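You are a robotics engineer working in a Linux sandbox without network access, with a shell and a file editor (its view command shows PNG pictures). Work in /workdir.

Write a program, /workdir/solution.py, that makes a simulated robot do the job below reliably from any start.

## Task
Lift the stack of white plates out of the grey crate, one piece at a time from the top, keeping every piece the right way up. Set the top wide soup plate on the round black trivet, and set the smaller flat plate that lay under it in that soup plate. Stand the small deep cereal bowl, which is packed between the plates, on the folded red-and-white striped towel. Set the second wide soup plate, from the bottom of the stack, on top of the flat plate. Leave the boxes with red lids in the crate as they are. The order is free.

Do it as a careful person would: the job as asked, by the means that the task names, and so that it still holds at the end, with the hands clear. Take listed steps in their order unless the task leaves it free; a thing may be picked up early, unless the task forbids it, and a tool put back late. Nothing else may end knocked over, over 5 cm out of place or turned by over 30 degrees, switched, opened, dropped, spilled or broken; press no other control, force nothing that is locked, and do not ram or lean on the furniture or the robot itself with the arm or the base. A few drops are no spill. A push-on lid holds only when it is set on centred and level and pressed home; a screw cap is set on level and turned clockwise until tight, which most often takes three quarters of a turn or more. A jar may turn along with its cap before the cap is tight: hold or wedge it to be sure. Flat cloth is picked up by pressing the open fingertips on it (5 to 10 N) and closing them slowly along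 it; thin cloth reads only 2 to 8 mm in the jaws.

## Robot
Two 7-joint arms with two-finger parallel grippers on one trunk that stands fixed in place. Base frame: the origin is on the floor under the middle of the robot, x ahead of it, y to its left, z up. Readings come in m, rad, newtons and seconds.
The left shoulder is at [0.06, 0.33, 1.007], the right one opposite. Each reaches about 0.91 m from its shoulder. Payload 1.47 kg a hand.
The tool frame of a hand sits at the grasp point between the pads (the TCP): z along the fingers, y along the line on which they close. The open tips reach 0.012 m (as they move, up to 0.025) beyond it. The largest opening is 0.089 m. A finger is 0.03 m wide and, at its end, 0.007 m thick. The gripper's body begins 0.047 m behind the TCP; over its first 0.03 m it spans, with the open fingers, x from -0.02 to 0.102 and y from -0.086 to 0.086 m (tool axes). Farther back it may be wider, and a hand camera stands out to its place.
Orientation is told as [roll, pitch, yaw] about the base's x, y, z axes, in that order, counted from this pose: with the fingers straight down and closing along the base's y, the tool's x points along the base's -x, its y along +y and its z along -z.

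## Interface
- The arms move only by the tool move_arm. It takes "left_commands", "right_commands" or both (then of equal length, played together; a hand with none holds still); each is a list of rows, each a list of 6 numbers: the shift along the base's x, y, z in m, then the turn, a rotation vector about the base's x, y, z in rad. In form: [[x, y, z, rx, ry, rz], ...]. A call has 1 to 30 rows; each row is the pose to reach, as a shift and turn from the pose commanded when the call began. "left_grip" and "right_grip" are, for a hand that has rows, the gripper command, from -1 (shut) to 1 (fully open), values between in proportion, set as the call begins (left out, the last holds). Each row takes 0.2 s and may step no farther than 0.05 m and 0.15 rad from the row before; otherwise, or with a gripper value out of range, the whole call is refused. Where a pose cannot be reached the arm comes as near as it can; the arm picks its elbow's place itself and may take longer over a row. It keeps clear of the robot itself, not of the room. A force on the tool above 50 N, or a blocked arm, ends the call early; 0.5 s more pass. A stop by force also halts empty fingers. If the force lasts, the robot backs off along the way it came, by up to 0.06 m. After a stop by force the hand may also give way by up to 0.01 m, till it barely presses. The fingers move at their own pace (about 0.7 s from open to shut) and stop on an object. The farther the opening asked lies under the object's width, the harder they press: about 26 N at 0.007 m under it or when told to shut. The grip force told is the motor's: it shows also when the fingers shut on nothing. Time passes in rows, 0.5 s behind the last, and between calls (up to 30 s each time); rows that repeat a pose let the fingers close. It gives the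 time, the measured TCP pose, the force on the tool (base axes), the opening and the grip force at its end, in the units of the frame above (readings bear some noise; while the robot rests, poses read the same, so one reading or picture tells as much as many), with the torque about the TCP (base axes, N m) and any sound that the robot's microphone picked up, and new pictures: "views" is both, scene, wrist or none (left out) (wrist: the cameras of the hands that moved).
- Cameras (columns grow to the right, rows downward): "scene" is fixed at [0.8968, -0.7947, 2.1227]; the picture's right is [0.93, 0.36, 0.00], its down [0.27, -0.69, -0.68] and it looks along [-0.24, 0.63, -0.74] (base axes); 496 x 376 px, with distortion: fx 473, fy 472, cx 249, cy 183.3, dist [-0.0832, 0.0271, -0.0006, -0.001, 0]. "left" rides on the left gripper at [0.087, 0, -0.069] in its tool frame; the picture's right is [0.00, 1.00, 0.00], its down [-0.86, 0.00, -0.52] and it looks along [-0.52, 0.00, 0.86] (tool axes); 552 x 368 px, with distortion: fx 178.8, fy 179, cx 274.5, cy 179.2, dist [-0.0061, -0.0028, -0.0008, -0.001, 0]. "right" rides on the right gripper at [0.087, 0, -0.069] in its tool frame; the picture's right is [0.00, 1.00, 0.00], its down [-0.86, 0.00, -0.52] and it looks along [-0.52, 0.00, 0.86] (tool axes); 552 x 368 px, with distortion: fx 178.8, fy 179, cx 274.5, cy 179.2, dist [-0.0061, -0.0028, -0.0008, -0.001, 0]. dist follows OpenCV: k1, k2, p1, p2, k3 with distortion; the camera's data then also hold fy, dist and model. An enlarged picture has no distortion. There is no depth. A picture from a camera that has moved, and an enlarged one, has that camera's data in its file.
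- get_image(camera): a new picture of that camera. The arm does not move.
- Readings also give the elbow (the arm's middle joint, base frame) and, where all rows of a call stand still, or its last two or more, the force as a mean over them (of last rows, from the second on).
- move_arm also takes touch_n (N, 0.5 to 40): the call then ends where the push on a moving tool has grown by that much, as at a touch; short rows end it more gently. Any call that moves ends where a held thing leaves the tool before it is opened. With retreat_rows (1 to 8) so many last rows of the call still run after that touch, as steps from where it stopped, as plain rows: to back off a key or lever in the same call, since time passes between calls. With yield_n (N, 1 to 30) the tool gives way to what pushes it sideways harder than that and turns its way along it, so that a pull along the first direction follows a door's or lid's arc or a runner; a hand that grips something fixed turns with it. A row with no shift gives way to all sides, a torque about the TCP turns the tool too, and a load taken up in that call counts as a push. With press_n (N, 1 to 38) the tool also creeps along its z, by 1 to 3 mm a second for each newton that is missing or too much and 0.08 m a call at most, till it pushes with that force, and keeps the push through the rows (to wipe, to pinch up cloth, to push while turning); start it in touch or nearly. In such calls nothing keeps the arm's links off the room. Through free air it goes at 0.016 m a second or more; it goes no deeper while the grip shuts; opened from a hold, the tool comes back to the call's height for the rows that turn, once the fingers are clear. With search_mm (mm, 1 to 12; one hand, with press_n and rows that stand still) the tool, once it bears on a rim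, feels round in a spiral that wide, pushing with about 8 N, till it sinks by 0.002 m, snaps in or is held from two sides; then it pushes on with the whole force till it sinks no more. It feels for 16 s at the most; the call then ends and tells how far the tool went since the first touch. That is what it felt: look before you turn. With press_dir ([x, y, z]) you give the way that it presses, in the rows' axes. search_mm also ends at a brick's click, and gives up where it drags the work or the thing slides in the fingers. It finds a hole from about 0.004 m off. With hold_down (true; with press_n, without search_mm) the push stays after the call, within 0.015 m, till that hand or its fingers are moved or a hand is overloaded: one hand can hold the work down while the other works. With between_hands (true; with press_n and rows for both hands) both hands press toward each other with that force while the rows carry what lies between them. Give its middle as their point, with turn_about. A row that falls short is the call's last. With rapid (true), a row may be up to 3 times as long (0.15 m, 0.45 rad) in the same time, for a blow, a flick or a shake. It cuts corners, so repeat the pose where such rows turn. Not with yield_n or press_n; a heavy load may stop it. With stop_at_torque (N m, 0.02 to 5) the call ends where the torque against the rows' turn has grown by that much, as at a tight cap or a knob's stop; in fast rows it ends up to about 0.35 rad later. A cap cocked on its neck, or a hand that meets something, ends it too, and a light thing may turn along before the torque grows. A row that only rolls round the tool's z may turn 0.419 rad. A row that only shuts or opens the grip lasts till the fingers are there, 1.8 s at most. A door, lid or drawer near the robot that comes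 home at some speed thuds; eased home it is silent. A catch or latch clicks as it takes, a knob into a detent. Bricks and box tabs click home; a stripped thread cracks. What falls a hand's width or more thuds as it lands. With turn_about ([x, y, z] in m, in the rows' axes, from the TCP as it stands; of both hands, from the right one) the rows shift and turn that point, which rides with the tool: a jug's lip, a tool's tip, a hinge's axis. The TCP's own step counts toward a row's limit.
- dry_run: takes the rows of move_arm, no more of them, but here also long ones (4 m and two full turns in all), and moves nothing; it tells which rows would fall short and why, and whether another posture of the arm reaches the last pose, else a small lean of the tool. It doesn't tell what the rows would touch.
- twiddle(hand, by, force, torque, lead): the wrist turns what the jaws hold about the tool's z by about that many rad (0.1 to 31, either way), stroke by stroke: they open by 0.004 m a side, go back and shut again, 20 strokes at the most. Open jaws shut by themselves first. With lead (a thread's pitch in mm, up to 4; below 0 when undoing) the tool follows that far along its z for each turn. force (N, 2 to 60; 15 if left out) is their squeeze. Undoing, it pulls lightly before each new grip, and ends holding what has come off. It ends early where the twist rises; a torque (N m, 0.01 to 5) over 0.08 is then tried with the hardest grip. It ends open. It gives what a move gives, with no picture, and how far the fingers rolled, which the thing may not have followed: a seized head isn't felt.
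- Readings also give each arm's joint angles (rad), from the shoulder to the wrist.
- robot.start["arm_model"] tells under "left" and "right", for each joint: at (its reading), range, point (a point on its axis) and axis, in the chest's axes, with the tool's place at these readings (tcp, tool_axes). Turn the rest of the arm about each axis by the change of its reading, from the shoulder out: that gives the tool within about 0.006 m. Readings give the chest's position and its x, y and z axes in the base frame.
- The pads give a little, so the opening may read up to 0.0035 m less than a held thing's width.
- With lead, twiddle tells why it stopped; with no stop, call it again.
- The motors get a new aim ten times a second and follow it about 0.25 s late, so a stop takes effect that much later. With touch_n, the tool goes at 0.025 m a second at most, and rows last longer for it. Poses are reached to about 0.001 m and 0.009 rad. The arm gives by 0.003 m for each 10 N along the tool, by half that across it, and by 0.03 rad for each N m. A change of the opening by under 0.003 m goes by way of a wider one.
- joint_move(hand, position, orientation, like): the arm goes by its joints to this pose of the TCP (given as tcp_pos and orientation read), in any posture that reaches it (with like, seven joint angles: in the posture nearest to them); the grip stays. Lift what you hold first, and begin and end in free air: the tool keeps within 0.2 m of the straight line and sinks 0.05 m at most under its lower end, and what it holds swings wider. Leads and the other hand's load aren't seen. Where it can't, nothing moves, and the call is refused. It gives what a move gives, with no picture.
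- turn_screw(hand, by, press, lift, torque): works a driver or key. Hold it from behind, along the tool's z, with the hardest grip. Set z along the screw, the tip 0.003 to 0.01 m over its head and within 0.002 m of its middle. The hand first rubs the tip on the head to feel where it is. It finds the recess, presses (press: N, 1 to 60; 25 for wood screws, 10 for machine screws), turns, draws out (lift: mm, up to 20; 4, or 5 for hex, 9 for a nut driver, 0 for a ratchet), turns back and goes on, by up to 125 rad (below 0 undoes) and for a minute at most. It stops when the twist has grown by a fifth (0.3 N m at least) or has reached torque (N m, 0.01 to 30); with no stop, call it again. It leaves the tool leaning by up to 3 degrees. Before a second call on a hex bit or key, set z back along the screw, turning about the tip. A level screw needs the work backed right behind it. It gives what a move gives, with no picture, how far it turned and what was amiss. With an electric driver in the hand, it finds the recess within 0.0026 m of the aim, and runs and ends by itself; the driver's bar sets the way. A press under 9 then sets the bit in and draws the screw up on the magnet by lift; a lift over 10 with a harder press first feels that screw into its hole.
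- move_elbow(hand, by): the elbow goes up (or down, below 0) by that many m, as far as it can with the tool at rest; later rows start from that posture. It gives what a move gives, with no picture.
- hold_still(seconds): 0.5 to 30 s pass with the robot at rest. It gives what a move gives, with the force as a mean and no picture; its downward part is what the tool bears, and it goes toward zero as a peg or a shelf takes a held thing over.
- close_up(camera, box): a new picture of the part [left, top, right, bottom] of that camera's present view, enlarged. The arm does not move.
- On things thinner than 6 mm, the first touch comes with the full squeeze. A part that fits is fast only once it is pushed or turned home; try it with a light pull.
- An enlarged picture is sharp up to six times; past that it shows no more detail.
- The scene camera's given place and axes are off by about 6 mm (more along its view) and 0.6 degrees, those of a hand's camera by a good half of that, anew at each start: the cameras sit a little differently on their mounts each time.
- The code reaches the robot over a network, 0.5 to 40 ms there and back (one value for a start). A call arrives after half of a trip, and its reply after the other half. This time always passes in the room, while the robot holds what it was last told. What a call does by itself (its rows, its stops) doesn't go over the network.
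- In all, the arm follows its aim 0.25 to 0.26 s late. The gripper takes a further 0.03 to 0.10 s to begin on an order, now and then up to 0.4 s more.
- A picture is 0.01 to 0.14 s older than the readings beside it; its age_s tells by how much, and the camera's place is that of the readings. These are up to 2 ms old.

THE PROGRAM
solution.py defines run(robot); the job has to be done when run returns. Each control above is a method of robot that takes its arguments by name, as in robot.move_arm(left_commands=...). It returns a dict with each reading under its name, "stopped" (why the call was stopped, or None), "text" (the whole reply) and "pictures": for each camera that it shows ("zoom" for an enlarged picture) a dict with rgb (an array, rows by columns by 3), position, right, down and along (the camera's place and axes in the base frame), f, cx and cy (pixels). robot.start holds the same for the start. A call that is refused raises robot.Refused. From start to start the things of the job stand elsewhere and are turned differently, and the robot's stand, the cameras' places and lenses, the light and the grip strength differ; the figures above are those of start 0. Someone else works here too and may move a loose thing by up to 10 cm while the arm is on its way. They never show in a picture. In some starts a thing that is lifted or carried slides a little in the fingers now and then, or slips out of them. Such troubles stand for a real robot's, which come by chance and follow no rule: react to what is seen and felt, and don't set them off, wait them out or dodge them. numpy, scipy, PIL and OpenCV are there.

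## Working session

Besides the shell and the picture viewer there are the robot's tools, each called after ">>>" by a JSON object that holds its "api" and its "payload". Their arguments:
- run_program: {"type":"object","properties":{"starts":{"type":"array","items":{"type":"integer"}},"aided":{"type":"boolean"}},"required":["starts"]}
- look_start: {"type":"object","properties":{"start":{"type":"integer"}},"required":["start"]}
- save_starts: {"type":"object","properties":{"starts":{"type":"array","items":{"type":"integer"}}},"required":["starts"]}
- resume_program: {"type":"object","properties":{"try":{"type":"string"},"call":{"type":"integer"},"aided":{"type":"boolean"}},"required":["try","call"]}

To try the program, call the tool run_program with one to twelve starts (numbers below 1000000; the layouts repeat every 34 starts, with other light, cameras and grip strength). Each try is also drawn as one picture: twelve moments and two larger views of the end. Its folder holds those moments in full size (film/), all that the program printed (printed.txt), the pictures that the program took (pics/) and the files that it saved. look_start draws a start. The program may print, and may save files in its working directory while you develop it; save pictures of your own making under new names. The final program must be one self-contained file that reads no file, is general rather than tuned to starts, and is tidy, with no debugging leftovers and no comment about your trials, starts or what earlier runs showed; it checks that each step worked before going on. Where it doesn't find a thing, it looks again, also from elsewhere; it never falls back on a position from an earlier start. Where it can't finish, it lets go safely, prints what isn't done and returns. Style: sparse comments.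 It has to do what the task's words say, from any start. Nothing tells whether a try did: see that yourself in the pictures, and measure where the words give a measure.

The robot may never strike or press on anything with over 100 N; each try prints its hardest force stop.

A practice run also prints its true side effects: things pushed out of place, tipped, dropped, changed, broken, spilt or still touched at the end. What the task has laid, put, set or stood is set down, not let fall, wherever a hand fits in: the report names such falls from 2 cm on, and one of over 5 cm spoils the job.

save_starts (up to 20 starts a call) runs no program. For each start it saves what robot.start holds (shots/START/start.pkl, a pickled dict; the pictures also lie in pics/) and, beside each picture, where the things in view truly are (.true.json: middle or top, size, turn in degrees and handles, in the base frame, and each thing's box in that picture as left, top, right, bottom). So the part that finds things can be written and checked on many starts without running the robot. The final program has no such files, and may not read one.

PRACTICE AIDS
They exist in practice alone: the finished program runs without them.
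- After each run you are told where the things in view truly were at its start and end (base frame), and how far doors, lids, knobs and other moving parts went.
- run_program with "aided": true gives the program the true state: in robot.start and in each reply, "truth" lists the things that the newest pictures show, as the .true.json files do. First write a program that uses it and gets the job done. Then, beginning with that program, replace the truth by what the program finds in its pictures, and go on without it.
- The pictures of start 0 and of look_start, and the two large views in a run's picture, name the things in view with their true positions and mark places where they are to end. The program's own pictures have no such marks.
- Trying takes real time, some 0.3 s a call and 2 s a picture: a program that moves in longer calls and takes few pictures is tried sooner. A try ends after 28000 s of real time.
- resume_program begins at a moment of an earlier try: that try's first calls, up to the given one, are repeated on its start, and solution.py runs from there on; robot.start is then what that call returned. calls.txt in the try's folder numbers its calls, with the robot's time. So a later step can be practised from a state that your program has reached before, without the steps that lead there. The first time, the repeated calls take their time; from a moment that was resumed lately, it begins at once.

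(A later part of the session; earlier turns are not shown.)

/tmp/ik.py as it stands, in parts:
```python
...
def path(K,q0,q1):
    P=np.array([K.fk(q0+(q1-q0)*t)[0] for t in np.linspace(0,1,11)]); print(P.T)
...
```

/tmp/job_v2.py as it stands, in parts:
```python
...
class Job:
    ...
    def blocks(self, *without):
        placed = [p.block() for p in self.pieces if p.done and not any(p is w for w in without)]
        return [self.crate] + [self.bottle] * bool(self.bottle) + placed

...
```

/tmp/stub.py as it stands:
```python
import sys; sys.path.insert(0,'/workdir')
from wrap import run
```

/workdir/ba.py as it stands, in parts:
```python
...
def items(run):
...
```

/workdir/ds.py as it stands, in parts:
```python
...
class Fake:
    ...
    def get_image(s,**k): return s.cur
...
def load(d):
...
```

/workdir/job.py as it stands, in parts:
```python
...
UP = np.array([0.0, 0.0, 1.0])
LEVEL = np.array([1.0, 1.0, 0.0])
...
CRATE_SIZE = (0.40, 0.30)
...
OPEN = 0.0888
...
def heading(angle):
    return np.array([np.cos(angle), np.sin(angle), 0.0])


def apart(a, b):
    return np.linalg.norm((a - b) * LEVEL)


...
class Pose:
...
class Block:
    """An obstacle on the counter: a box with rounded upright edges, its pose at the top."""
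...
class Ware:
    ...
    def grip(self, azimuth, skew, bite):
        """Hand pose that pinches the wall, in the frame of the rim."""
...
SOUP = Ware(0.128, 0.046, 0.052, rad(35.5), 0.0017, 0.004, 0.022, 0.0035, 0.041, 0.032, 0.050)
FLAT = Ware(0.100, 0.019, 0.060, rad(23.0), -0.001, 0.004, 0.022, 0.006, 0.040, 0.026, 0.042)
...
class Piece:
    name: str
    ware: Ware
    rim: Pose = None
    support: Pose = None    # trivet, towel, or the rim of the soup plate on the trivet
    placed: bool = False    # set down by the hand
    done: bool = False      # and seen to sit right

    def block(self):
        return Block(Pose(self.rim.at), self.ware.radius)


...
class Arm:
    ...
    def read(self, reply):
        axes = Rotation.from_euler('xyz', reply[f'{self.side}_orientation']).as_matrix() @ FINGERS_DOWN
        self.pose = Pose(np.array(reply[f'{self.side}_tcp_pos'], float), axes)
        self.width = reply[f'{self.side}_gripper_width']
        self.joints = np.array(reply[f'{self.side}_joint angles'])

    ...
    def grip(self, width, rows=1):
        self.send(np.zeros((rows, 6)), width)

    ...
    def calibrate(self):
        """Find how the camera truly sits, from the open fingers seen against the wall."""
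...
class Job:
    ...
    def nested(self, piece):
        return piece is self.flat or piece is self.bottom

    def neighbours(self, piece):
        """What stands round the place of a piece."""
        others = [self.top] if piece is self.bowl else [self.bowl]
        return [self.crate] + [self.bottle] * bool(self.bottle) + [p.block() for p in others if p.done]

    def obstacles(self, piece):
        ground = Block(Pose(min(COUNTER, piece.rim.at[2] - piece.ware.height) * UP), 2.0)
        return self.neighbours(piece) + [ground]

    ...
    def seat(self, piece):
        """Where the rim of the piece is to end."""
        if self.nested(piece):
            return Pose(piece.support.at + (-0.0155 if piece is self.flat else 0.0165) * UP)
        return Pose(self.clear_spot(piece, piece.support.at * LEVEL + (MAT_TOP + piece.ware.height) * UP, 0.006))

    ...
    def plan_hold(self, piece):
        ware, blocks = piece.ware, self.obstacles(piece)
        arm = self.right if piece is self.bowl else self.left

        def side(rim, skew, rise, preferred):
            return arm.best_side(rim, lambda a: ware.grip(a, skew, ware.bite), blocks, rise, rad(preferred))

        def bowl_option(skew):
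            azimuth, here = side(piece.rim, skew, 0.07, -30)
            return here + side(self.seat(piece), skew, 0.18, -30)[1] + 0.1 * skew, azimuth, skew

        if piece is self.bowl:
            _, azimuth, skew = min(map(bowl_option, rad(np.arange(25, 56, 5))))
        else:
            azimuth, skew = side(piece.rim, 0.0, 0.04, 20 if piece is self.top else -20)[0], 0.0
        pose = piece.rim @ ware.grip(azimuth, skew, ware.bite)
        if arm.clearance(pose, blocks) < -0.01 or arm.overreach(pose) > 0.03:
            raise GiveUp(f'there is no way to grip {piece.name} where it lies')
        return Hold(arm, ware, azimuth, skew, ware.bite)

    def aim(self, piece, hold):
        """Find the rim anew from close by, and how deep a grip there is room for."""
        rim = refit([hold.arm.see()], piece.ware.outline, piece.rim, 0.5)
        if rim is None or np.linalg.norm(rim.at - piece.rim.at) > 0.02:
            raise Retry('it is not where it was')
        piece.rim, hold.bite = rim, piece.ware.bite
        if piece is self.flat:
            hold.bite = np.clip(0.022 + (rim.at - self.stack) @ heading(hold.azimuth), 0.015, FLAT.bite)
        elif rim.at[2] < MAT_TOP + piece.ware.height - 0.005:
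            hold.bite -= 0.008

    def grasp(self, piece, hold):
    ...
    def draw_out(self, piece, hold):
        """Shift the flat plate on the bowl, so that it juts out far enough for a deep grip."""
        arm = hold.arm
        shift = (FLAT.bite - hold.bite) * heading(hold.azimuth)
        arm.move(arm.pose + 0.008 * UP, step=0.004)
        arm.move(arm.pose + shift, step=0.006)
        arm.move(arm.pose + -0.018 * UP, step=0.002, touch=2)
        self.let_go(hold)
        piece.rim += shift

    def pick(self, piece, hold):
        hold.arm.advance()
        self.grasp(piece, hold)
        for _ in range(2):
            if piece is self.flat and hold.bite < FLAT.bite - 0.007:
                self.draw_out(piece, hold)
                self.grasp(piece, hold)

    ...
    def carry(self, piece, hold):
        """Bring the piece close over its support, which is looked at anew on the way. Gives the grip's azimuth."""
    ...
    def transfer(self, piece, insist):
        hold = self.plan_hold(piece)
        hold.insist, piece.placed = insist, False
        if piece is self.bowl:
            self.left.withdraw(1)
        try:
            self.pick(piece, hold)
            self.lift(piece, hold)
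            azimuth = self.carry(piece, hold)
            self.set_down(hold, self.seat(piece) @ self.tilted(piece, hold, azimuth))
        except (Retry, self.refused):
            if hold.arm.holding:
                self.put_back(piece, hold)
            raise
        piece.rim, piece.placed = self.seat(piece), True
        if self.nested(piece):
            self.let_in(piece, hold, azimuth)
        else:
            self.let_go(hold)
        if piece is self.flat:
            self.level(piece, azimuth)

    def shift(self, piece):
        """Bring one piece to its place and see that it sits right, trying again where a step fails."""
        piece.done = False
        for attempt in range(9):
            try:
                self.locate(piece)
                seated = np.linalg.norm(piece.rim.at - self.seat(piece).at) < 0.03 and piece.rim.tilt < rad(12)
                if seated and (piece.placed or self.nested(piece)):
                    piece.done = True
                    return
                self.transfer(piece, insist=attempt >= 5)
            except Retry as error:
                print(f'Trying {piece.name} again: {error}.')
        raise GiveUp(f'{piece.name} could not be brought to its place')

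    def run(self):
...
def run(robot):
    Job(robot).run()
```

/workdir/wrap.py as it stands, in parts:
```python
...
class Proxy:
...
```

```bash
cd /workdir; cat > /tmp/ff.py <<'E'
import pickle,glob,re,numpy as np,subprocess
ev={}
for l in subprocess.run(['python3','/tmp/slides.py'],capture_output=True,text=True).stdout.splitlines():
    p=l.split()
    if p[2] in('st','ce'):
        r=[int(x.split('/')[0]) for x in p[3:] if '/' in x]; t=[int(x.split('/t')[1]) for x in p[3:] if '/' in x]
        ev.setdefault(p[0],[]).append(p[2]+('OUT' if 'OUT' in l else '%d'%(max(r)-min(r))+('!' if max(t)>12 else '')))
rows={}
for d in sorted(glob.glob('runs/02[1589]_*')+glob.glob('runs/03[06789]_*')+glob.glob('runs/04[12]_*')+glob.glob('runs/01[68]_start6')):
    try: L=pickle.load(open(d+'/log.pkl','rb'))
    except Exception: continue
    f=[[r['state'][h+'_finger_force'] for r in L if 0.002<r['state'][h+'_gripper_width']<0.016 and r['state'][h+'_finger_force']>5] for h in('left','right')]
    if f[0]: rows.setdefault(int(d.split('start')[1]),[]).append((np.median(f[0]),d[5:8],ev.get(d[5:],[])))
for s,v in sorted(rows.items(),key=lambda kv:kv[1][0][0]): print(s,'%.1f'%v[0][0],[(a,*b) for _,a,b in v])
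E
python3 /tmp/ff.py
```

```text
24 19.8 [('021', 'st5', 'st4'), ('025', 'st6')]
1 20.3 [('025',)]
120 20.7 [('030', 'ce9')]
315 20.7 [('041', 'st6!', 'st7'), ('042', 'st5')]
211 21.2 [('037',)]
229 21.6 [('038',)]
28 22.4 [('021', 'st7!', 'st4')]
218 22.6 [('037',)]
14 23.4 [('025',), ('028',)]
111 23.6 [('030', 'st6'), ('042',)]
216 23.6 [('037',)]
225 23.6 [('038', 'ce15!'), ('042', 'st4', 'st5')]
214 24.0 [('037',)]
124 25.3 [('030', 'st8')]
2 26.1 [('021',), ('025',)]
217 26.2 [('037', 'st6', 'ce21!'), ('042', 'st6')]
236 26.2 [('038',)]
324 26.2 [('042', 'st6')]
47 26.2 [('028', 'st4')]
9 26.3 [('028', 'stOUT', 'st7')]
223 26.4 [('038',)]
208 26.4 [('037',)]
25 26.4 [('021', 'st6', 'st4')]
119 26.4 [('030', 'st7')]
219 26.4 [('037',)]
206 26.5 [('036',)]
23 26.5 [('021', 'st6', 'st7'), ('025',), ('028',)]
210 26.5 [('037',)]
228 26.5 [('038', 'st9')]
232 26.5 [('038', 'st6'), ('039', 'st5')]
205 26.6 [('037',)]
32 26.6 [('021', 'st6')]
13 26.6 [('025',)]
105 26.6 [('030', 'st5')]
209 26.6 [('037', 'st9')]
224 26.6 [('038', 'st32!'), ('042', 'stOUT', 'stOUT', 'stOUT')]
330 26.6 [('041', 'st6'), ('042',)]
5 26.6 [('021',)]
101 26.6 [('029', 'ce5', 'st4'), ('030', 'ce15!', 'st6'), ('042', 'st5', 'st16!')]
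102 26.6 [('030', 'ce5'), ('042', 'st5')]
220 26.6 [('037', 'st12', 'st10')]
227 26.7 [('038',)]
231 26.7 [('038',)]
233 26.7 [('038',)]
7 26.7 [('021', 'st7'), ('025',), ('028', 'st11!')]
128 26.7 [('030', 'st5')]
12 26.8 [('025',), ('028',)]
135 26.8 [('030',)]
6 26.8 [('016',), ('018',)]
169 26.8 [('030',), ('042',)]
213 26.8 [('038',)]
303 26.8 [('041',), ('042',)]
26 26.9 [('021',), ('025',), ('028',)]
29 26.9 [('021', 'st8')]
110 26.9 [('030',)]
132 26.9 [('030',)]
31 27.0 [('021',), ('025',), ('028',)]
215 27.0 [('037',)]
10 27.1 [('025',), ('028',)]
235 27.2 [('038',), ('042', 'st13!')]
33 27.2 [('021',)]
```

```bash
cd /workdir; cat exp.py; ls *.json *.py; ls runs | awk -F_ '{print $1}' | uniq -c | tr '\n' ' '
```

```text
import sys; sys.path.insert(0,'/workdir')
import numpy as np, job, pickle, wrap, os
from job import *
S0=pickle.load(open('/workdir/shots/0/start.pkl','rb'))
def run(robot):
    robot.start={**S0,**robot.start}
    p=wrap.Proxy(robot); J=Job(p)
    wrap.spy(job.Job,'measure',lambda a,r:'%s bite %.4f droop %.3f'%(wrap.P(r),a[1].bite,a[1].droop))
    if os.getcwd().endswith('t9'):
        J.stack=np.array([.75,-.13,1.21]); b=J.top; b.rim=Pose(np.array([.759,-.1234,1.2106])); b.support=Pose(np.array([.915,.234,.926]))
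        h=Hold(J.left,SOUP,rad(167),0.0,.036,.0038)
    else:
        J.stack=np.array([.75,-.18,1.21]); b=J.bowl
        J.top.rim=Pose(np.array([.847,.186,.974])); J.top.done=True
        b.rim=Pose(np.array([.75,-.178,1.162])); b.support=Pose(np.array([.614,.114,.928]))
        h=Hold(J.right,BOWL,rad(164),rad(25),.032,.0133)
    J.crate=Block(Pose(J.stack*LEVEL+1.08*UP),0.0,np.divide(CRATE_SIZE,2))
    h.arm.holding=h.arm.at_work=True
    try: J.carry(b,h)
    except Retry as e:
        print(e)
        if h.arm.holding: J.put_back(b,h)
    p.get_image(camera='left'); p.get_image(camera='right')
after.py
aided.py
ba.py
dev.py
ds.py
ev.py
ev2.py
ev3.py
ev4.py
ev5.py
exp.py
fcal.py
fcal2.py
job.py
kin.py
lib0.py
mont.py
reach.py
sheet.py
slides.py
solution.py
summ.py
vis.py
wrap.py
      1 003       1 004       1 005       1 006       1 007       1 008       4 009       3 010       3 011      10 012       1 013       1 014       2 015      12 016       2 017      12 018       1 019       1 020      12 021       2 022      12 023       1 024      11 025       1 026       1 027       9 028       1 029      12 030       1 031       1 032       1 033       1 034       1 035       1 036      12 037      12 038       1 039      12 040       3 041      12 042 ls: cannot access '*.json': No such file or directory
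```

```bash
cd /workdir; cp job.py /tmp/job_v9.py; python3 - <<'E'
s=open('job.py').read()
def rep(a,b):
    global s
    assert s.count(a)==1,(s.count(a),a); s=s.replace(a,b)
rep('''    def neighbours(self, piece):''','''    def on_nest(self, piece):
        return piece is self.bottom and apart(piece.rim.at, self.top.rim.at) < 0.1

    def neighbours(self, piece):''')
rep('''        ware, blocks = piece.ware, self.obstacles(piece)
''','''        ware, blocks = piece.ware, self.obstacles(piece)
        if self.on_nest(piece):
            blocks.append(self.top.block())
''')
rep('''            hold.bite = np.clip(0.022 + (rim.at - self.stack) @ heading(hold.azimuth), 0.015, FLAT.bite)
''','''            hold.bite = np.clip(0.022 + (rim.at - self.stack) @ heading(hold.azimuth), 0.015, FLAT.bite)
        elif self.on_nest(piece):
            hold.bite = np.clip(0.016 + (rim.at - self.top.rim.at) @ heading(hold.azimuth), 0.012, SOUP.bite)
''')
rep('''        """Shift the flat plate on the bowl, so that it juts out far enough for a deep grip."""
        arm = hold.arm
        shift = (FLAT.bite - hold.bite)''','''        """Shift a plate on what is under it, so that it juts out far enough for a deep grip."""
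        arm = hold.arm
        shift = (hold.ware.bite - hold.bite)''')
rep("if piece is self.flat and hold.bite < FLAT.bite - 0.007:","if (piece is self.flat or self.on_nest(piece)) and hold.bite < hold.ware.bite - 0.007:")
rep("if seated and (piece.placed or self.nested(piece)):","if seated and (piece.placed or piece is self.flat):")
rep('''            azimuth = self.carry(piece, hold)
''','''            azimuth = self.carry(piece, hold)
            piece.placed = True
''')
rep("        piece.rim, piece.placed = self.seat(piece), True\n","        piece.rim = self.seat(piece)\n")
rep("    placed: bool = False    # set down by the hand","    placed: bool = False    # brought down to its place by the hand")
open('job.py','w').write(s)
E
cat > exp.py <<'E'
import sys; sys.path.insert(0,'/workdir')
import numpy as np, job, pickle, wrap, os, traceback
from job import *
S0=pickle.load(open('/workdir/shots/0/start.pkl','rb'))
def run(robot):
    sys.stdout=open('trace.txt','w',buffering=1)
    robot.start={**S0,**robot.start}
    p=wrap.Proxy(robot); J=Job(p); P=wrap.P
    wrap.spy(job.Job,'measure',lambda a,r:'%s bite %.4f droop %.3f'%(P(r),a[1].bite,a[1].droop))
    wrap.spy(job,'refit',lambda a,r:P(r)); wrap.spy(job.Job,'grasp',lambda a,r:'bite %.4f'%a[2].bite)
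    wrap.spy(job.Job,'plan_hold',lambda a,r:'az %.0f'%(np.degrees(r.azimuth)%360))
    J.stack=np.array([.75,-.18,1.21]); J.crate=Block(Pose(J.stack*LEVEL+1.08*UP),0.0,np.divide(CRATE_SIZE,2))
    J.top.rim=Pose(np.array([.8731,.1358,.9752])); J.bowl.rim=Pose(np.array([.594,.124,.997])); J.bottom.rim=Pose(np.array([.75,-.18,1.133]))
    J.bottle=Block(Pose(np.array([1.06,.18,1.135])),0.032)
    J.top.done=J.bowl.done=J.flat.done=True
    J.left.grip(OPEN); J.left.calibrate()
    try: J.shift(J.bottom)
    except Exception: traceback.print_exc(file=sys.stdout)
    p.get_image(camera='left')
E
printf "import sys; sys.path.insert(0,'/workdir')\nfrom exp import run\n" > solution.py; sed -n 262,272p runs/042_start224/calls.txt
```

```text
262 360.9 s move_arm
263 362.6 s move_arm
264 363.3 s move_arm
265 364.3 s move_arm
266 366.4 s move_arm
267 368.6 s joint_move
268 369.9 s move_arm
269 370.0 s get_image
270 370.0 s get_image
271 377.1 s get_image
272 377.2 s get_image
```

>>> {"api": "resume_program", "payload": {"try": "042_start224", "call": 267, "aided": true}}

```text
start 224: the program ran to its end; ended at 369 s after 7 calls; force stops 0; side effects: side plate on the floor; soup bowl broken; spare bowl was dropped, not set down; soup bowl was dropped, not set down; side plate was dropped, not set down; striped soup bowl was let fall 25 cm into its place; picture: runs/043_start224/film.png
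truly, at the start (base frame, m): striped soup bowl middle [0.759, -0.175, 1.188], turned 0.0 degrees; trivet middle [0.874, 0.133, 0.919], turned -87.0 degrees; side plate middle [0.75, -0.18, 1.168], turned 0.0 degrees; cereal bowl middle [0.75, -0.18, 1.129], turned 0.0 degrees; folded tea towel middle [0.6, 0.121, 0.918], turned -67.0 degrees; striped soup bowl middle [0.75, -0.18, 1.113], turned 0.0 degrees
truly, at the end (base frame, m): striped soup bowl middle [0.757, 0.085, 0.947], turned 35.0 degrees; trivet middle [0.875, 0.134, 0.919], turned -87.0 degrees; side plate middle [0.431, 0.023, 0.01], turned 18.0 degrees; cereal bowl middle [0.557, 0.105, 0.959], turned 29.0 degrees; folded tea towel middle [0.592, 0.121, 0.916], turned -66.0 degrees; striped soup bowl middle [1.951, 8.299, -60.024], turned 144.0 degrees
truly, parts that move: top sink unit drawer slides from 0 (shut) to 475 (open) mm: 0 at the start, 0 to 0 on the way, 0 at the end; second sink unit drawer slides from 0 (shut) to 475 (open) mm: 0 at the start, 0 to 0 on the way, 0 at the end
```

```bash
cd /workdir; cut -c1-250 runs/043_start224/trace.txt; cat runs/043_start224/printed.txt | head
```

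```text
1 364 l grip [0.4546, 0.237, 1.3154] F [-0.4, 0.0, 0.0] T0.04 w 0.0887 q [ 0.1 -0.9  0.5  0.4] {'heard': 'crash'}
       cereal b [0.557, 0.105, 0.959] t0 | folded t [0.592, 0.121, 0.916] t1 | side pla [0.431, 0.023, 0.01] t0 | striped  [0.757, 0.085, 0.947] t9 | striped  [1.951, 8.299, -60.024] t176 | trivet [0.875, 0.134, 0.919] t0
4 369 l joint_move [0.455, 0.2376, 1.3157] F [-0.8, -1.3, 0.2] T0.05 w 0.0887 q [ 0.4 -0.9  0.   0.4] 
Traceback (most recent call last):
  File "/workdir/exp.py", line 17, in run
    try: J.shift(J.bottom)
         ~~~~~~~^^^^^^^^^^
  File "/workdir/job.py", line 1020, in shift
    self.locate(piece)
    ~~~~~~~~~~~^^^^^^^
  File "/workdir/job.py", line 701, in locate
    rim = rim or self.find_piece(piece, views)
                 ~~~~~~~~~~~~~~~^^^^^^^^^^^^^^
  File "/workdir/job.py", line 675, in find_piece
    taken = piece is self.bottom and self.open_flat(views[0])
                                     ~~~~~~~~~~~~~~^^^^^^^^^^
  File "/workdir/job.py", line 692, in open_flat
    rim = find_rim([view], FLAT.outline, self.top.rim.at, 0.12, [self.seat(self.flat).at[2]])
                                                                 ~~~~~~~~~^^^^^^^^^^^
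  File "/workdir/job.py", line 753, in seat
    return Pose(piece.support.at + (-0.0155 if piece is self.flat else 0.0165) * UP)
                ^^^^^^^^^^^^^^^^
AttributeError: 'NoneType' object has no attribute 'at'
```

View /workdir/runs/043_start224/film.png

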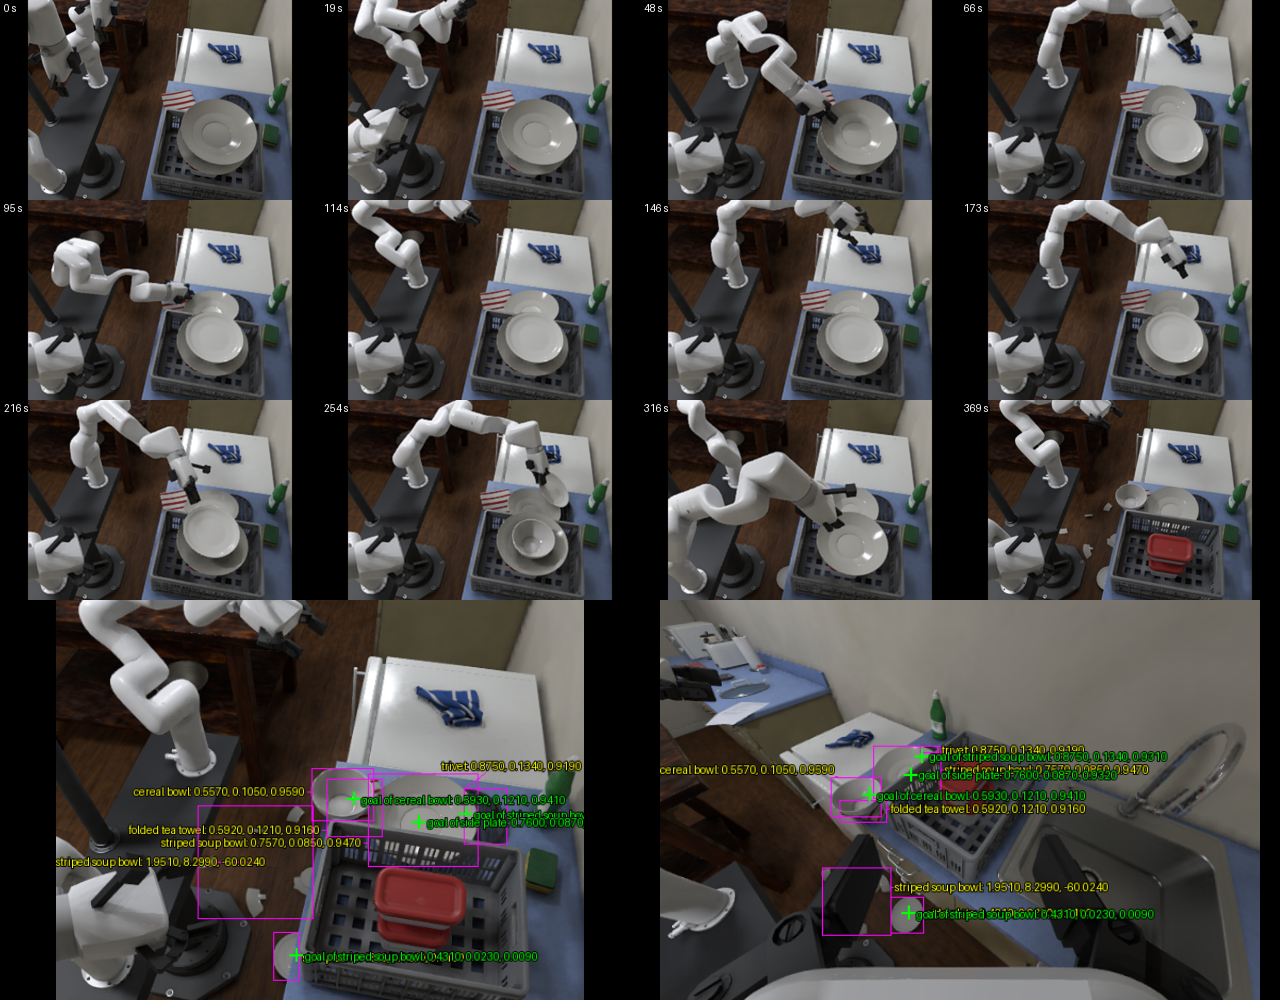

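```bash
cd /workdir; tail -42 runs/039_start232/trace.txt | cut -c1-170; python3 - <<'E'
s=open('/workdir/exp.py').read()
a=s.index("    J.stack=np.array"); b=s.index("    J.top.done=")
s=s[:a]+'''    J.stack=np.array([.75,-.08,1.21]); J.crate=Block(Pose(J.stack*LEVEL+1.08*UP),0.0,np.divide(CRATE_SIZE,2))
    J.top.rim=J.flat.support=Pose(np.array([.857,.246,.975])); J.bowl.rim=Pose(np.array([.602,.309,.997])); J.bottom.rim=Pose(np.array([.75,-.08,1.133]))
    J.bottle=Block(Pose(np.array([1.06,.28,1.135])),0.032)
'''+s[b:]
open('/workdir/exp.py','w').write(s)
E
grep -m1 "dish soa" runs/039_start232/trace.txt; tail -5 runs/039_start232/calls.txt
```

```text
174 238 l grasp<pick [0.7141, 0.0713, 1.1637] F [0.3, -0.4, 0.5] T0.03 w 0.0224 q [-0.   0.6  0.8  1.2] 
   ~ best_fit [0.7454, -0.0806, 1.1328] t0 [0.785] r0.127
176 238 l grasp<pick [0.717, 0.0611, 1.1565] F [0.1, 0.0, 0.5] T0.04 w 0.0224 q [0.  0.6 0.8 1.2] 
177 241 l grasp<pick [0.7244, 0.0266, 1.1287] F [-0.1, 0.3, 1.2] T0.05 w 0.0224 q [0.1 0.6 0.8 1.1] 
178 242 l grasp<pick [0.7235, 0.0294, 1.1262] F [0.6, -0.1, 0.5] T0.02 w 0.0113 q [0.1 0.6 0.8 1.1] 
179 244 l grip<grasp [0.7235, 0.0295, 1.1259] F [0.4, -1.2, -0.4] T0.08 w 0.004 q [0.1 0.6 0.8 1.1] 
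   ~ grasp bite 0.0410
180 246 l lift [0.7236, 0.0294, 1.1597] F [0.8, 0.0, -5.1] T0.57 w 0.004 q [0.1 0.7 0.7 1.2] 
       oblong b [0.749, -0.08, 1.081] t0 | striped  [0.749, -0.08, 1.147] t0
   ~ measure bite 0.0452 droop 0.002
183 248 l lift [0.6902, 0.0431, 1.1944] F [0.6, 0.3, -5.2] T0.54 w 0.004 q [0.1 0.5 0.7 1.3] 
       striped  [0.716, -0.064, 1.17] t6
   ~ measure bite 0.0452 droop 0.001
186 251 l cross_stack<carry [0.6979, 0.0675, 1.1937] F [-0.6, 0.3, -4.3] T0.55 w 0.004 q [0.  0.5 0.7 1.3] 
187 252 l cross_stack<carry [0.7059, 0.0951, 1.1933] F [-0.5, 0.7, -6.0] T0.55 w 0.004 q [0.  0.5 0.7 1.2] 
188 253 l cross_stack<carry [0.7139, 0.1257, 1.1933] F [0.3, -0.1, -4.2] T0.60 w 0.004 q [-0.   0.4  0.7  1.2] 
189 254 l cross_stack<carry [0.7229, 0.1538, 1.193] F [0.2, 0.9, -5.1] T0.61 w 0.004 q [-0.1  0.4  0.7  1.2] 
190 255 l cross_stack<carry [0.7317, 0.1818, 1.192] F [-0.1, -0.6, -5.5] T0.55 w 0.004 q [-0.1  0.4  0.7  1.2] 
191 257 l carry [0.7711, 0.3212, 1.1908] F [-0.6, 0.4, -5.1] T0.56 w 0.004 q [-0.2  0.5  0.7  1.1] 
       striped  [0.858, 0.246, 1.163] t6
   ~ measure bite 0.0358 droop 0.001
   ~ best_fit [0.8534, 0.2451, 0.9724] t0 [0.948] r0.127
195 260 l carry [0.7683, 0.3223, 1.1121] F [0.1, 0.7, -4.9] T0.59 w 0.004 q [-0.2  0.4  0.8  0.9] 
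       striped  [0.855, 0.247, 1.084] t6
       striped  [0.855, 0.247, 1.085] t6
   ~ measure bite 0.0358 droop 0.001
   ~ best_fit [0.8542, 0.2449, 0.9723] t0 [0.853] r0.127
199 263 l carry [0.7665, 0.3242, 1.0276] F [0.4, -0.1, -4.4] T0.64 w 0.004 q [-0.2  0.4  0.9  0.8] 
200 264 l set_down [0.7679, 0.3221, 1.0213] F [-0.1, -0.6, -5.3] T0.59 w 0.004 q [-0.2  0.5  0.9  0.7] 
201 266 l set_down [0.7681, 0.3227, 1.0021] F [0.5, -0.5, -4.4] T0.38 w 0.004 q [-0.2  0.5  0.9  0.7] {'stopped in row 9 (left hand)': 'the force on the tool changed by a
202 267 l let_in [0.7706, 0.3208, 1.0056] F [-0.8, 0.7, -1.6] T0.05 w 0.0124 q [-0.2  0.5  0.9  0.7] 
203 269 l let_in [0.7618, 0.3284, 1.0032] F [-0.2, -1.7, 0.4] T0.01 w 0.0166 q [-0.2  0.5  0.8  0.7] 
204 271 l let_in [0.7486, 0.3405, 1.0168] F [0.1, 1.0, -1.1] T0.01 w 0.0166 q [-0.2  0.4  0.7  0.8] 
205 272 l let_in [0.7343, 0.3539, 1.0395] F [0.6, 0.1, -0.9] T0.04 w 0.0166 q [-0.2  0.4  0.7  0.9] 
206 275 l rise<withdraw [0.6991, 0.3522, 1.2607] F [-0.5, -0.5, 1.1] T0.03 w 0.0166 q [-0.2  0.4  0.6  1.4] 
207 276 l withdraw [0.7405, 0.2003, 1.2994] F [0.2, 0.6, 0.1] T0.08 w 0.0166 q [0.2 0.2 0.3 0.6] 
208 279 l joint_move [0.4538, 0.2372, 1.3155] F [-0.4, 0.3, 0.8] T0.05 w 0.0166 q [ 0.4 -0.9 -0.   0.4] 
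       side pla [0.856, 0.247, 0.949] t1 | striped  [0.857, 0.244, 0.969] t1
   ~ best_fit None r0.099
   ~ best_fit None r0.099
   ~ best_fit [0.8583, 0.2443, 0.9867] t0 [0.79] r0.127
   ~ best_fit [0.5998, 0.3095, 0.9967] t0 [0.917] r0.073
       dish soa [1.06, 0.28, 1.022] t0 | striped  [0.855, 0.251, 1.238] t1
209 279.9 s move_arm
210 279.9 s get_image
211 280.0 s get_image
212 282.3 s get_image
213 282.4 s get_image
```

>>> {"api": "resume_program", "payload": {"try": "039_start232", "call": 212, "aided": true}}

```text
start 232: the program ran to its end; ended at 354 s after 60 calls; force stops 0; side effects: none; picture: runs/044_start232/film.png
truly, at the start (base frame, m): striped soup bowl middle [0.759, -0.075, 1.188], turned 0.0 degrees; trivet middle [0.857, 0.246, 0.919], turned -52.0 degrees; side plate middle [0.75, -0.08, 1.168], turned 0.0 degrees; cereal bowl middle [0.75, -0.08, 1.129], turned 0.0 degrees; folded tea towel middle [0.61, 0.31, 0.918], turned 85.0 degrees; striped soup bowl middle [0.75, -0.08, 1.113], turned 0.0 degrees
truly, at the end (base frame, m): striped soup bowl middle [0.858, 0.246, 0.952], turned -24.0 degrees; trivet middle [0.857, 0.246, 0.919], turned -52.0 degrees; cereal bowl middle [0.602, 0.309, 0.961], turned 14.0 degrees; folded tea towel middle [0.61, 0.31, 0.918], turned 85.0 degrees; striped soup bowl middle [0.856, 0.245, 0.969], turned 34.0 degrees
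truly, parts that move: top sink unit drawer slides from 0 (shut) to 475 (open) mm: 0 at the start, 0 to 0 on the way, 0 at the end; second sink unit drawer slides from 0 (shut) to 475 (open) mm: 0 at the start, 0 to 0 on the way, 0 at the end
```

```bash
cd /workdir; cut -c1-200 runs/044_start232/trace.txt
```

```text
1 278 l grip [0.4544, 0.2376, 1.3149] F [0.2, 0.4, 0.1] T0.02 w 0.0889 q [ 0.4 -0.9 -0.   0.4] 
       cereal b [0.602, 0.309, 0.961] t0 | folded t [0.61, 0.31, 0.918] t0 | side pla [0.856, 0.247, 0.949] t1 | striped  [0.857, 0.246, 0.952] t0 | striped  [0.858, 0.245, 0.969] t1 | trivet [0.857, 
4 284 l joint_move [0.4546, 0.2371, 1.3151] F [-0.6, 0.3, -0.4] T0.02 w 0.0889 q [ 0.4 -0.9  0.   0.4] 
   ~ plan_hold az 142
7 293 l joint_move [0.7403, 0.1997, 1.2998] F [-0.8, 0.0, -0.1] T0.04 w 0.0889 q [0.2 0.2 0.3 0.6] 
8 295 l grasp<pick [0.7161, 0.3567, 1.2313] F [0.0, 0.4, -0.4] T0.04 w 0.0889 q [-0.2  0.2  0.9  1. ] 
9 296 l grasp<pick [0.7157, 0.3589, 1.0737] F [-2.1, 0.0, 1.4] T0.04 w 0.0225 q [-0.2  0.2  1.1  0.8] 
       dish soa [1.06, 0.28, 1.022] t0 | oblong b [0.75, -0.08, 1.081] t0 | square b [0.75, -0.08, 1.013] t0
   ~ refit [0.8558, 0.2418, 0.9888] t1
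11 298 l grasp<pick [0.7355, 0.3361, 1.019] F [0.2, -0.2, -0.4] T0.04 w 0.0225 q [-0.1  0.3  1.2  0.7] 
       plastic  [0.75, -0.08, 0.995] t0
   ~ refit [0.856, 0.242, 0.9891] t1
13 300 l grasp<pick [0.742, 0.3306, 1.0148] F [0.9, -0.2, 0.0] T0.02 w 0.0225 q [-0.1  0.3  1.2  0.7] 
14 301 l grasp<pick [0.7522, 0.3239, 1.0051] F [0.3, -0.6, 0.1] T0.05 w 0.0225 q [-0.1  0.4  1.2  0.7] {'stopped in row 5 (left hand)': 'the force on the tool changed by as much as was asked; the comm
15 302 l grasp<pick [0.7492, 0.3254, 1.002] F [0.4, 0.4, 0.3] T0.01 w 0.0111 q [-0.1  0.4  1.2  0.7] 
16 304 l grip<grasp [0.7492, 0.3251, 1.0015] F [-0.1, -0.4, 1.1] T0.21 w 0.0047 q [-0.1  0.4  1.2  0.7] 
   ~ grasp bite 0.0121
17 305 l draw_out<pick [0.7491, 0.326, 1.0079] F [0.0, -1.4, -2.7] T0.28 w 0.0052 q [-0.1  0.4  1.2  0.7] 
18 306 l draw_out<pick [0.7271, 0.3421, 1.0114] F [3.1, -2.2, -0.4] T0.19 w 0.0052 q [-0.1  0.3  1.2  0.7] 
19 308 l draw_out<pick [0.7267, 0.3422, 1.0118] F [1.5, -1.0, -0.8] T0.32 w 0.0052 q [-0.1  0.3  1.2  0.7] {'stopped in row 3 (left hand)': 'the force on the tool changed by as much as was asked; the 
20 309 l grip<let_go [0.7263, 0.3441, 1.0111] F [-0.2, 0.0, 0.8] T0.02 w 0.0131 q [-0.1  0.3  1.2  0.7] 
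21 309 l let_go<draw_out [0.7283, 0.3428, 1.0131] F [0.4, -0.8, 0.7] T0.01 w 0.0207 q [-0.1  0.3  1.2  0.7] 
22 311 l let_go<draw_out [0.7074, 0.3597, 1.0321] F [0.2, -1.0, 0.2] T0.02 w 0.0207 q [-0.2  0.2  1.2  0.7] 
23 312 l grasp<pick [0.6907, 0.3716, 1.23] F [0.3, -0.2, 0.8] T0.04 w 0.0207 q [-0.2  0.1  0.9  1.1] 
24 314 l grasp<pick [0.6906, 0.373, 1.0829] F [-0.4, 0.0, 0.2] T0.02 w 0.022 q [-0.2  0.1  1.1  0.8] 
       striped  [0.835, 0.262, 0.972] t4
   ~ refit [0.8337, 0.2585, 0.9919] t4
26 315 l grasp<pick [0.715, 0.3526, 1.0321] F [0.6, 0.0, -0.3] T0.03 w 0.022 q [-0.1  0.3  1.   0.7] 
       side pla [0.855, 0.248, 0.949] t1
   ~ refit [0.8338, 0.2584, 0.9922] t5
28 317 l grasp<pick [0.721, 0.347, 1.0263] F [0.1, -0.1, -0.3] T0.04 w 0.022 q [-0.1  0.3  1.1  0.7] 
29 320 l grasp<pick [0.7458, 0.3267, 0.9979] F [0.6, 0.1, -1.0] T0.02 w 0.022 q [-0.1  0.4  1.1  0.7] {'stopped in row 12 (left hand)': 'the force on the tool changed by as much as was asked; the comm
30 321 l grasp<pick [0.744, 0.3287, 0.996] F [-0.1, 0.7, 0.4] T0.04 w 0.0108 q [-0.1  0.4  1.1  0.6] 
31 322 l grip<grasp [0.744, 0.3287, 0.9958] F [0.5, -0.4, 0.2] T0.07 w 0.005 q [-0.1  0.4  1.1  0.6] 
   ~ grasp bite 0.0384
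32 325 l lift [0.7444, 0.3282, 1.0324] F [0.0, -0.9, -4.7] T0.56 w 0.0056 q [-0.1  0.3  1.   0.7] 
       side pla [0.855, 0.247, 0.949] t1 | striped  [0.837, 0.263, 1.007] t6 | striped  [0.858, 0.246, 0.952] t0
       striped  [0.837, 0.263, 1.007] t5
   ~ measure [0.8362, 0.2625, 1.0276] t6 bite 0.0384 droop 0.004
35 327 l lift [0.7433, 0.3309, 1.1763] F [-1.3, 0.2, -5.1] T0.61 w 0.0056 q [-0.1  0.3  0.8  1. ] 
       striped  [0.835, 0.265, 1.148] t7
   ~ measure [0.8345, 0.262, 1.1681] t7 bite 0.0384 droop 0.005
38 330 l cross_stack<carry [0.7675, 0.3245, 1.181] F [0.8, -0.4, -5.5] T0.56 w 0.0056 q [-0.1  0.4  0.8  1.1] 
39 331 l carry [0.7725, 0.3221, 1.1808] F [-1.1, -0.2, -5.5] T0.59 w 0.0056 q [-0.1  0.4  0.8  1.1] 
       striped  [0.859, 0.25, 1.153] t7
   ~ measure [0.8581, 0.2466, 1.1729] t7 bite 0.0384 droop 0.005
43 333 l carry [0.7683, 0.3201, 1.1154] F [0.4, -0.7, -5.3] T0.57 w 0.0056 q [-0.1  0.4  0.8  0.9] 
       striped  [0.855, 0.248, 1.086] t7
       striped  [0.855, 0.248, 1.085] t7
   ~ measure [0.8542, 0.245, 1.1055] t8 bite 0.0384 droop 0.005
47 335 l carry [0.7693, 0.3208, 1.0315] F [0.4, -0.1, -5.1] T0.58 w 0.0048 q [-0.1  0.4  0.9  0.8] 
48 336 l set_down [0.7694, 0.3209, 1.0249] F [-0.2, 0.5, -4.9] T0.58 w 0.0048 q [-0.1  0.5  1.   0.8] 
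49 339 l set_down [0.7698, 0.3206, 1.0026] F [0.1, 0.3, -2.7] T0.30 w 0.0048 q [-0.1  0.5  1.   0.7] {'stopped in row 10 (left hand)': 'the force on the tool changed by as much as was asked; the comma
50 340 l let_in [0.7718, 0.3199, 1.0056] F [-0.6, 1.0, -0.7] T0.05 w 0.0124 q [-0.1  0.5  1.   0.7] 
51 342 l let_in [0.7612, 0.3272, 1.0024] F [-0.2, 0.3, 0.7] T0.02 w 0.0158 q [-0.1  0.5  0.9  0.8] 
52 344 l let_in [0.7488, 0.3382, 1.0154] F [0.1, 0.3, -0.3] T0.04 w 0.0165 q [-0.1  0.4  0.8  0.8] 
53 345 l let_in [0.7349, 0.3519, 1.039] F [-0.5, -0.1, -0.3] T0.04 w 0.0165 q [-0.1  0.4  0.8  0.9] 
54 347 l rise<withdraw [0.6998, 0.3501, 1.2601] F [-0.5, -1.1, -0.4] T0.05 w 0.0165 q [-0.2  0.4  0.6  1.4] 
55 349 l withdraw [0.74, 0.2005, 1.2998] F [0.4, 0.2, 0.4] T0.02 w 0.0165 q [0.2 0.2 0.3 0.6] 
56 351 l joint_move [0.4543, 0.2368, 1.3144] F [-0.6, 0.8, 0.2] T0.07 w 0.0165 q [ 0.4 -0.9 -0.   0.4] 
       side pla [0.854, 0.248, 0.949] t2 | striped  [0.856, 0.245, 0.969] t2
```

```bash
cd /workdir; cp /tmp/stub.py solution.py; echo '{"400":[3,0.16],"401":[3,0.19],"402":[3,0.21],"403":[3,0.23],"404":[3,0.26],"405":[3,0.30],"406":[3,0.18],"407":[3,0.13],"408":[3,0.22],"409":[3,0.35]}' > fault.json
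```

```text
(no output)
```

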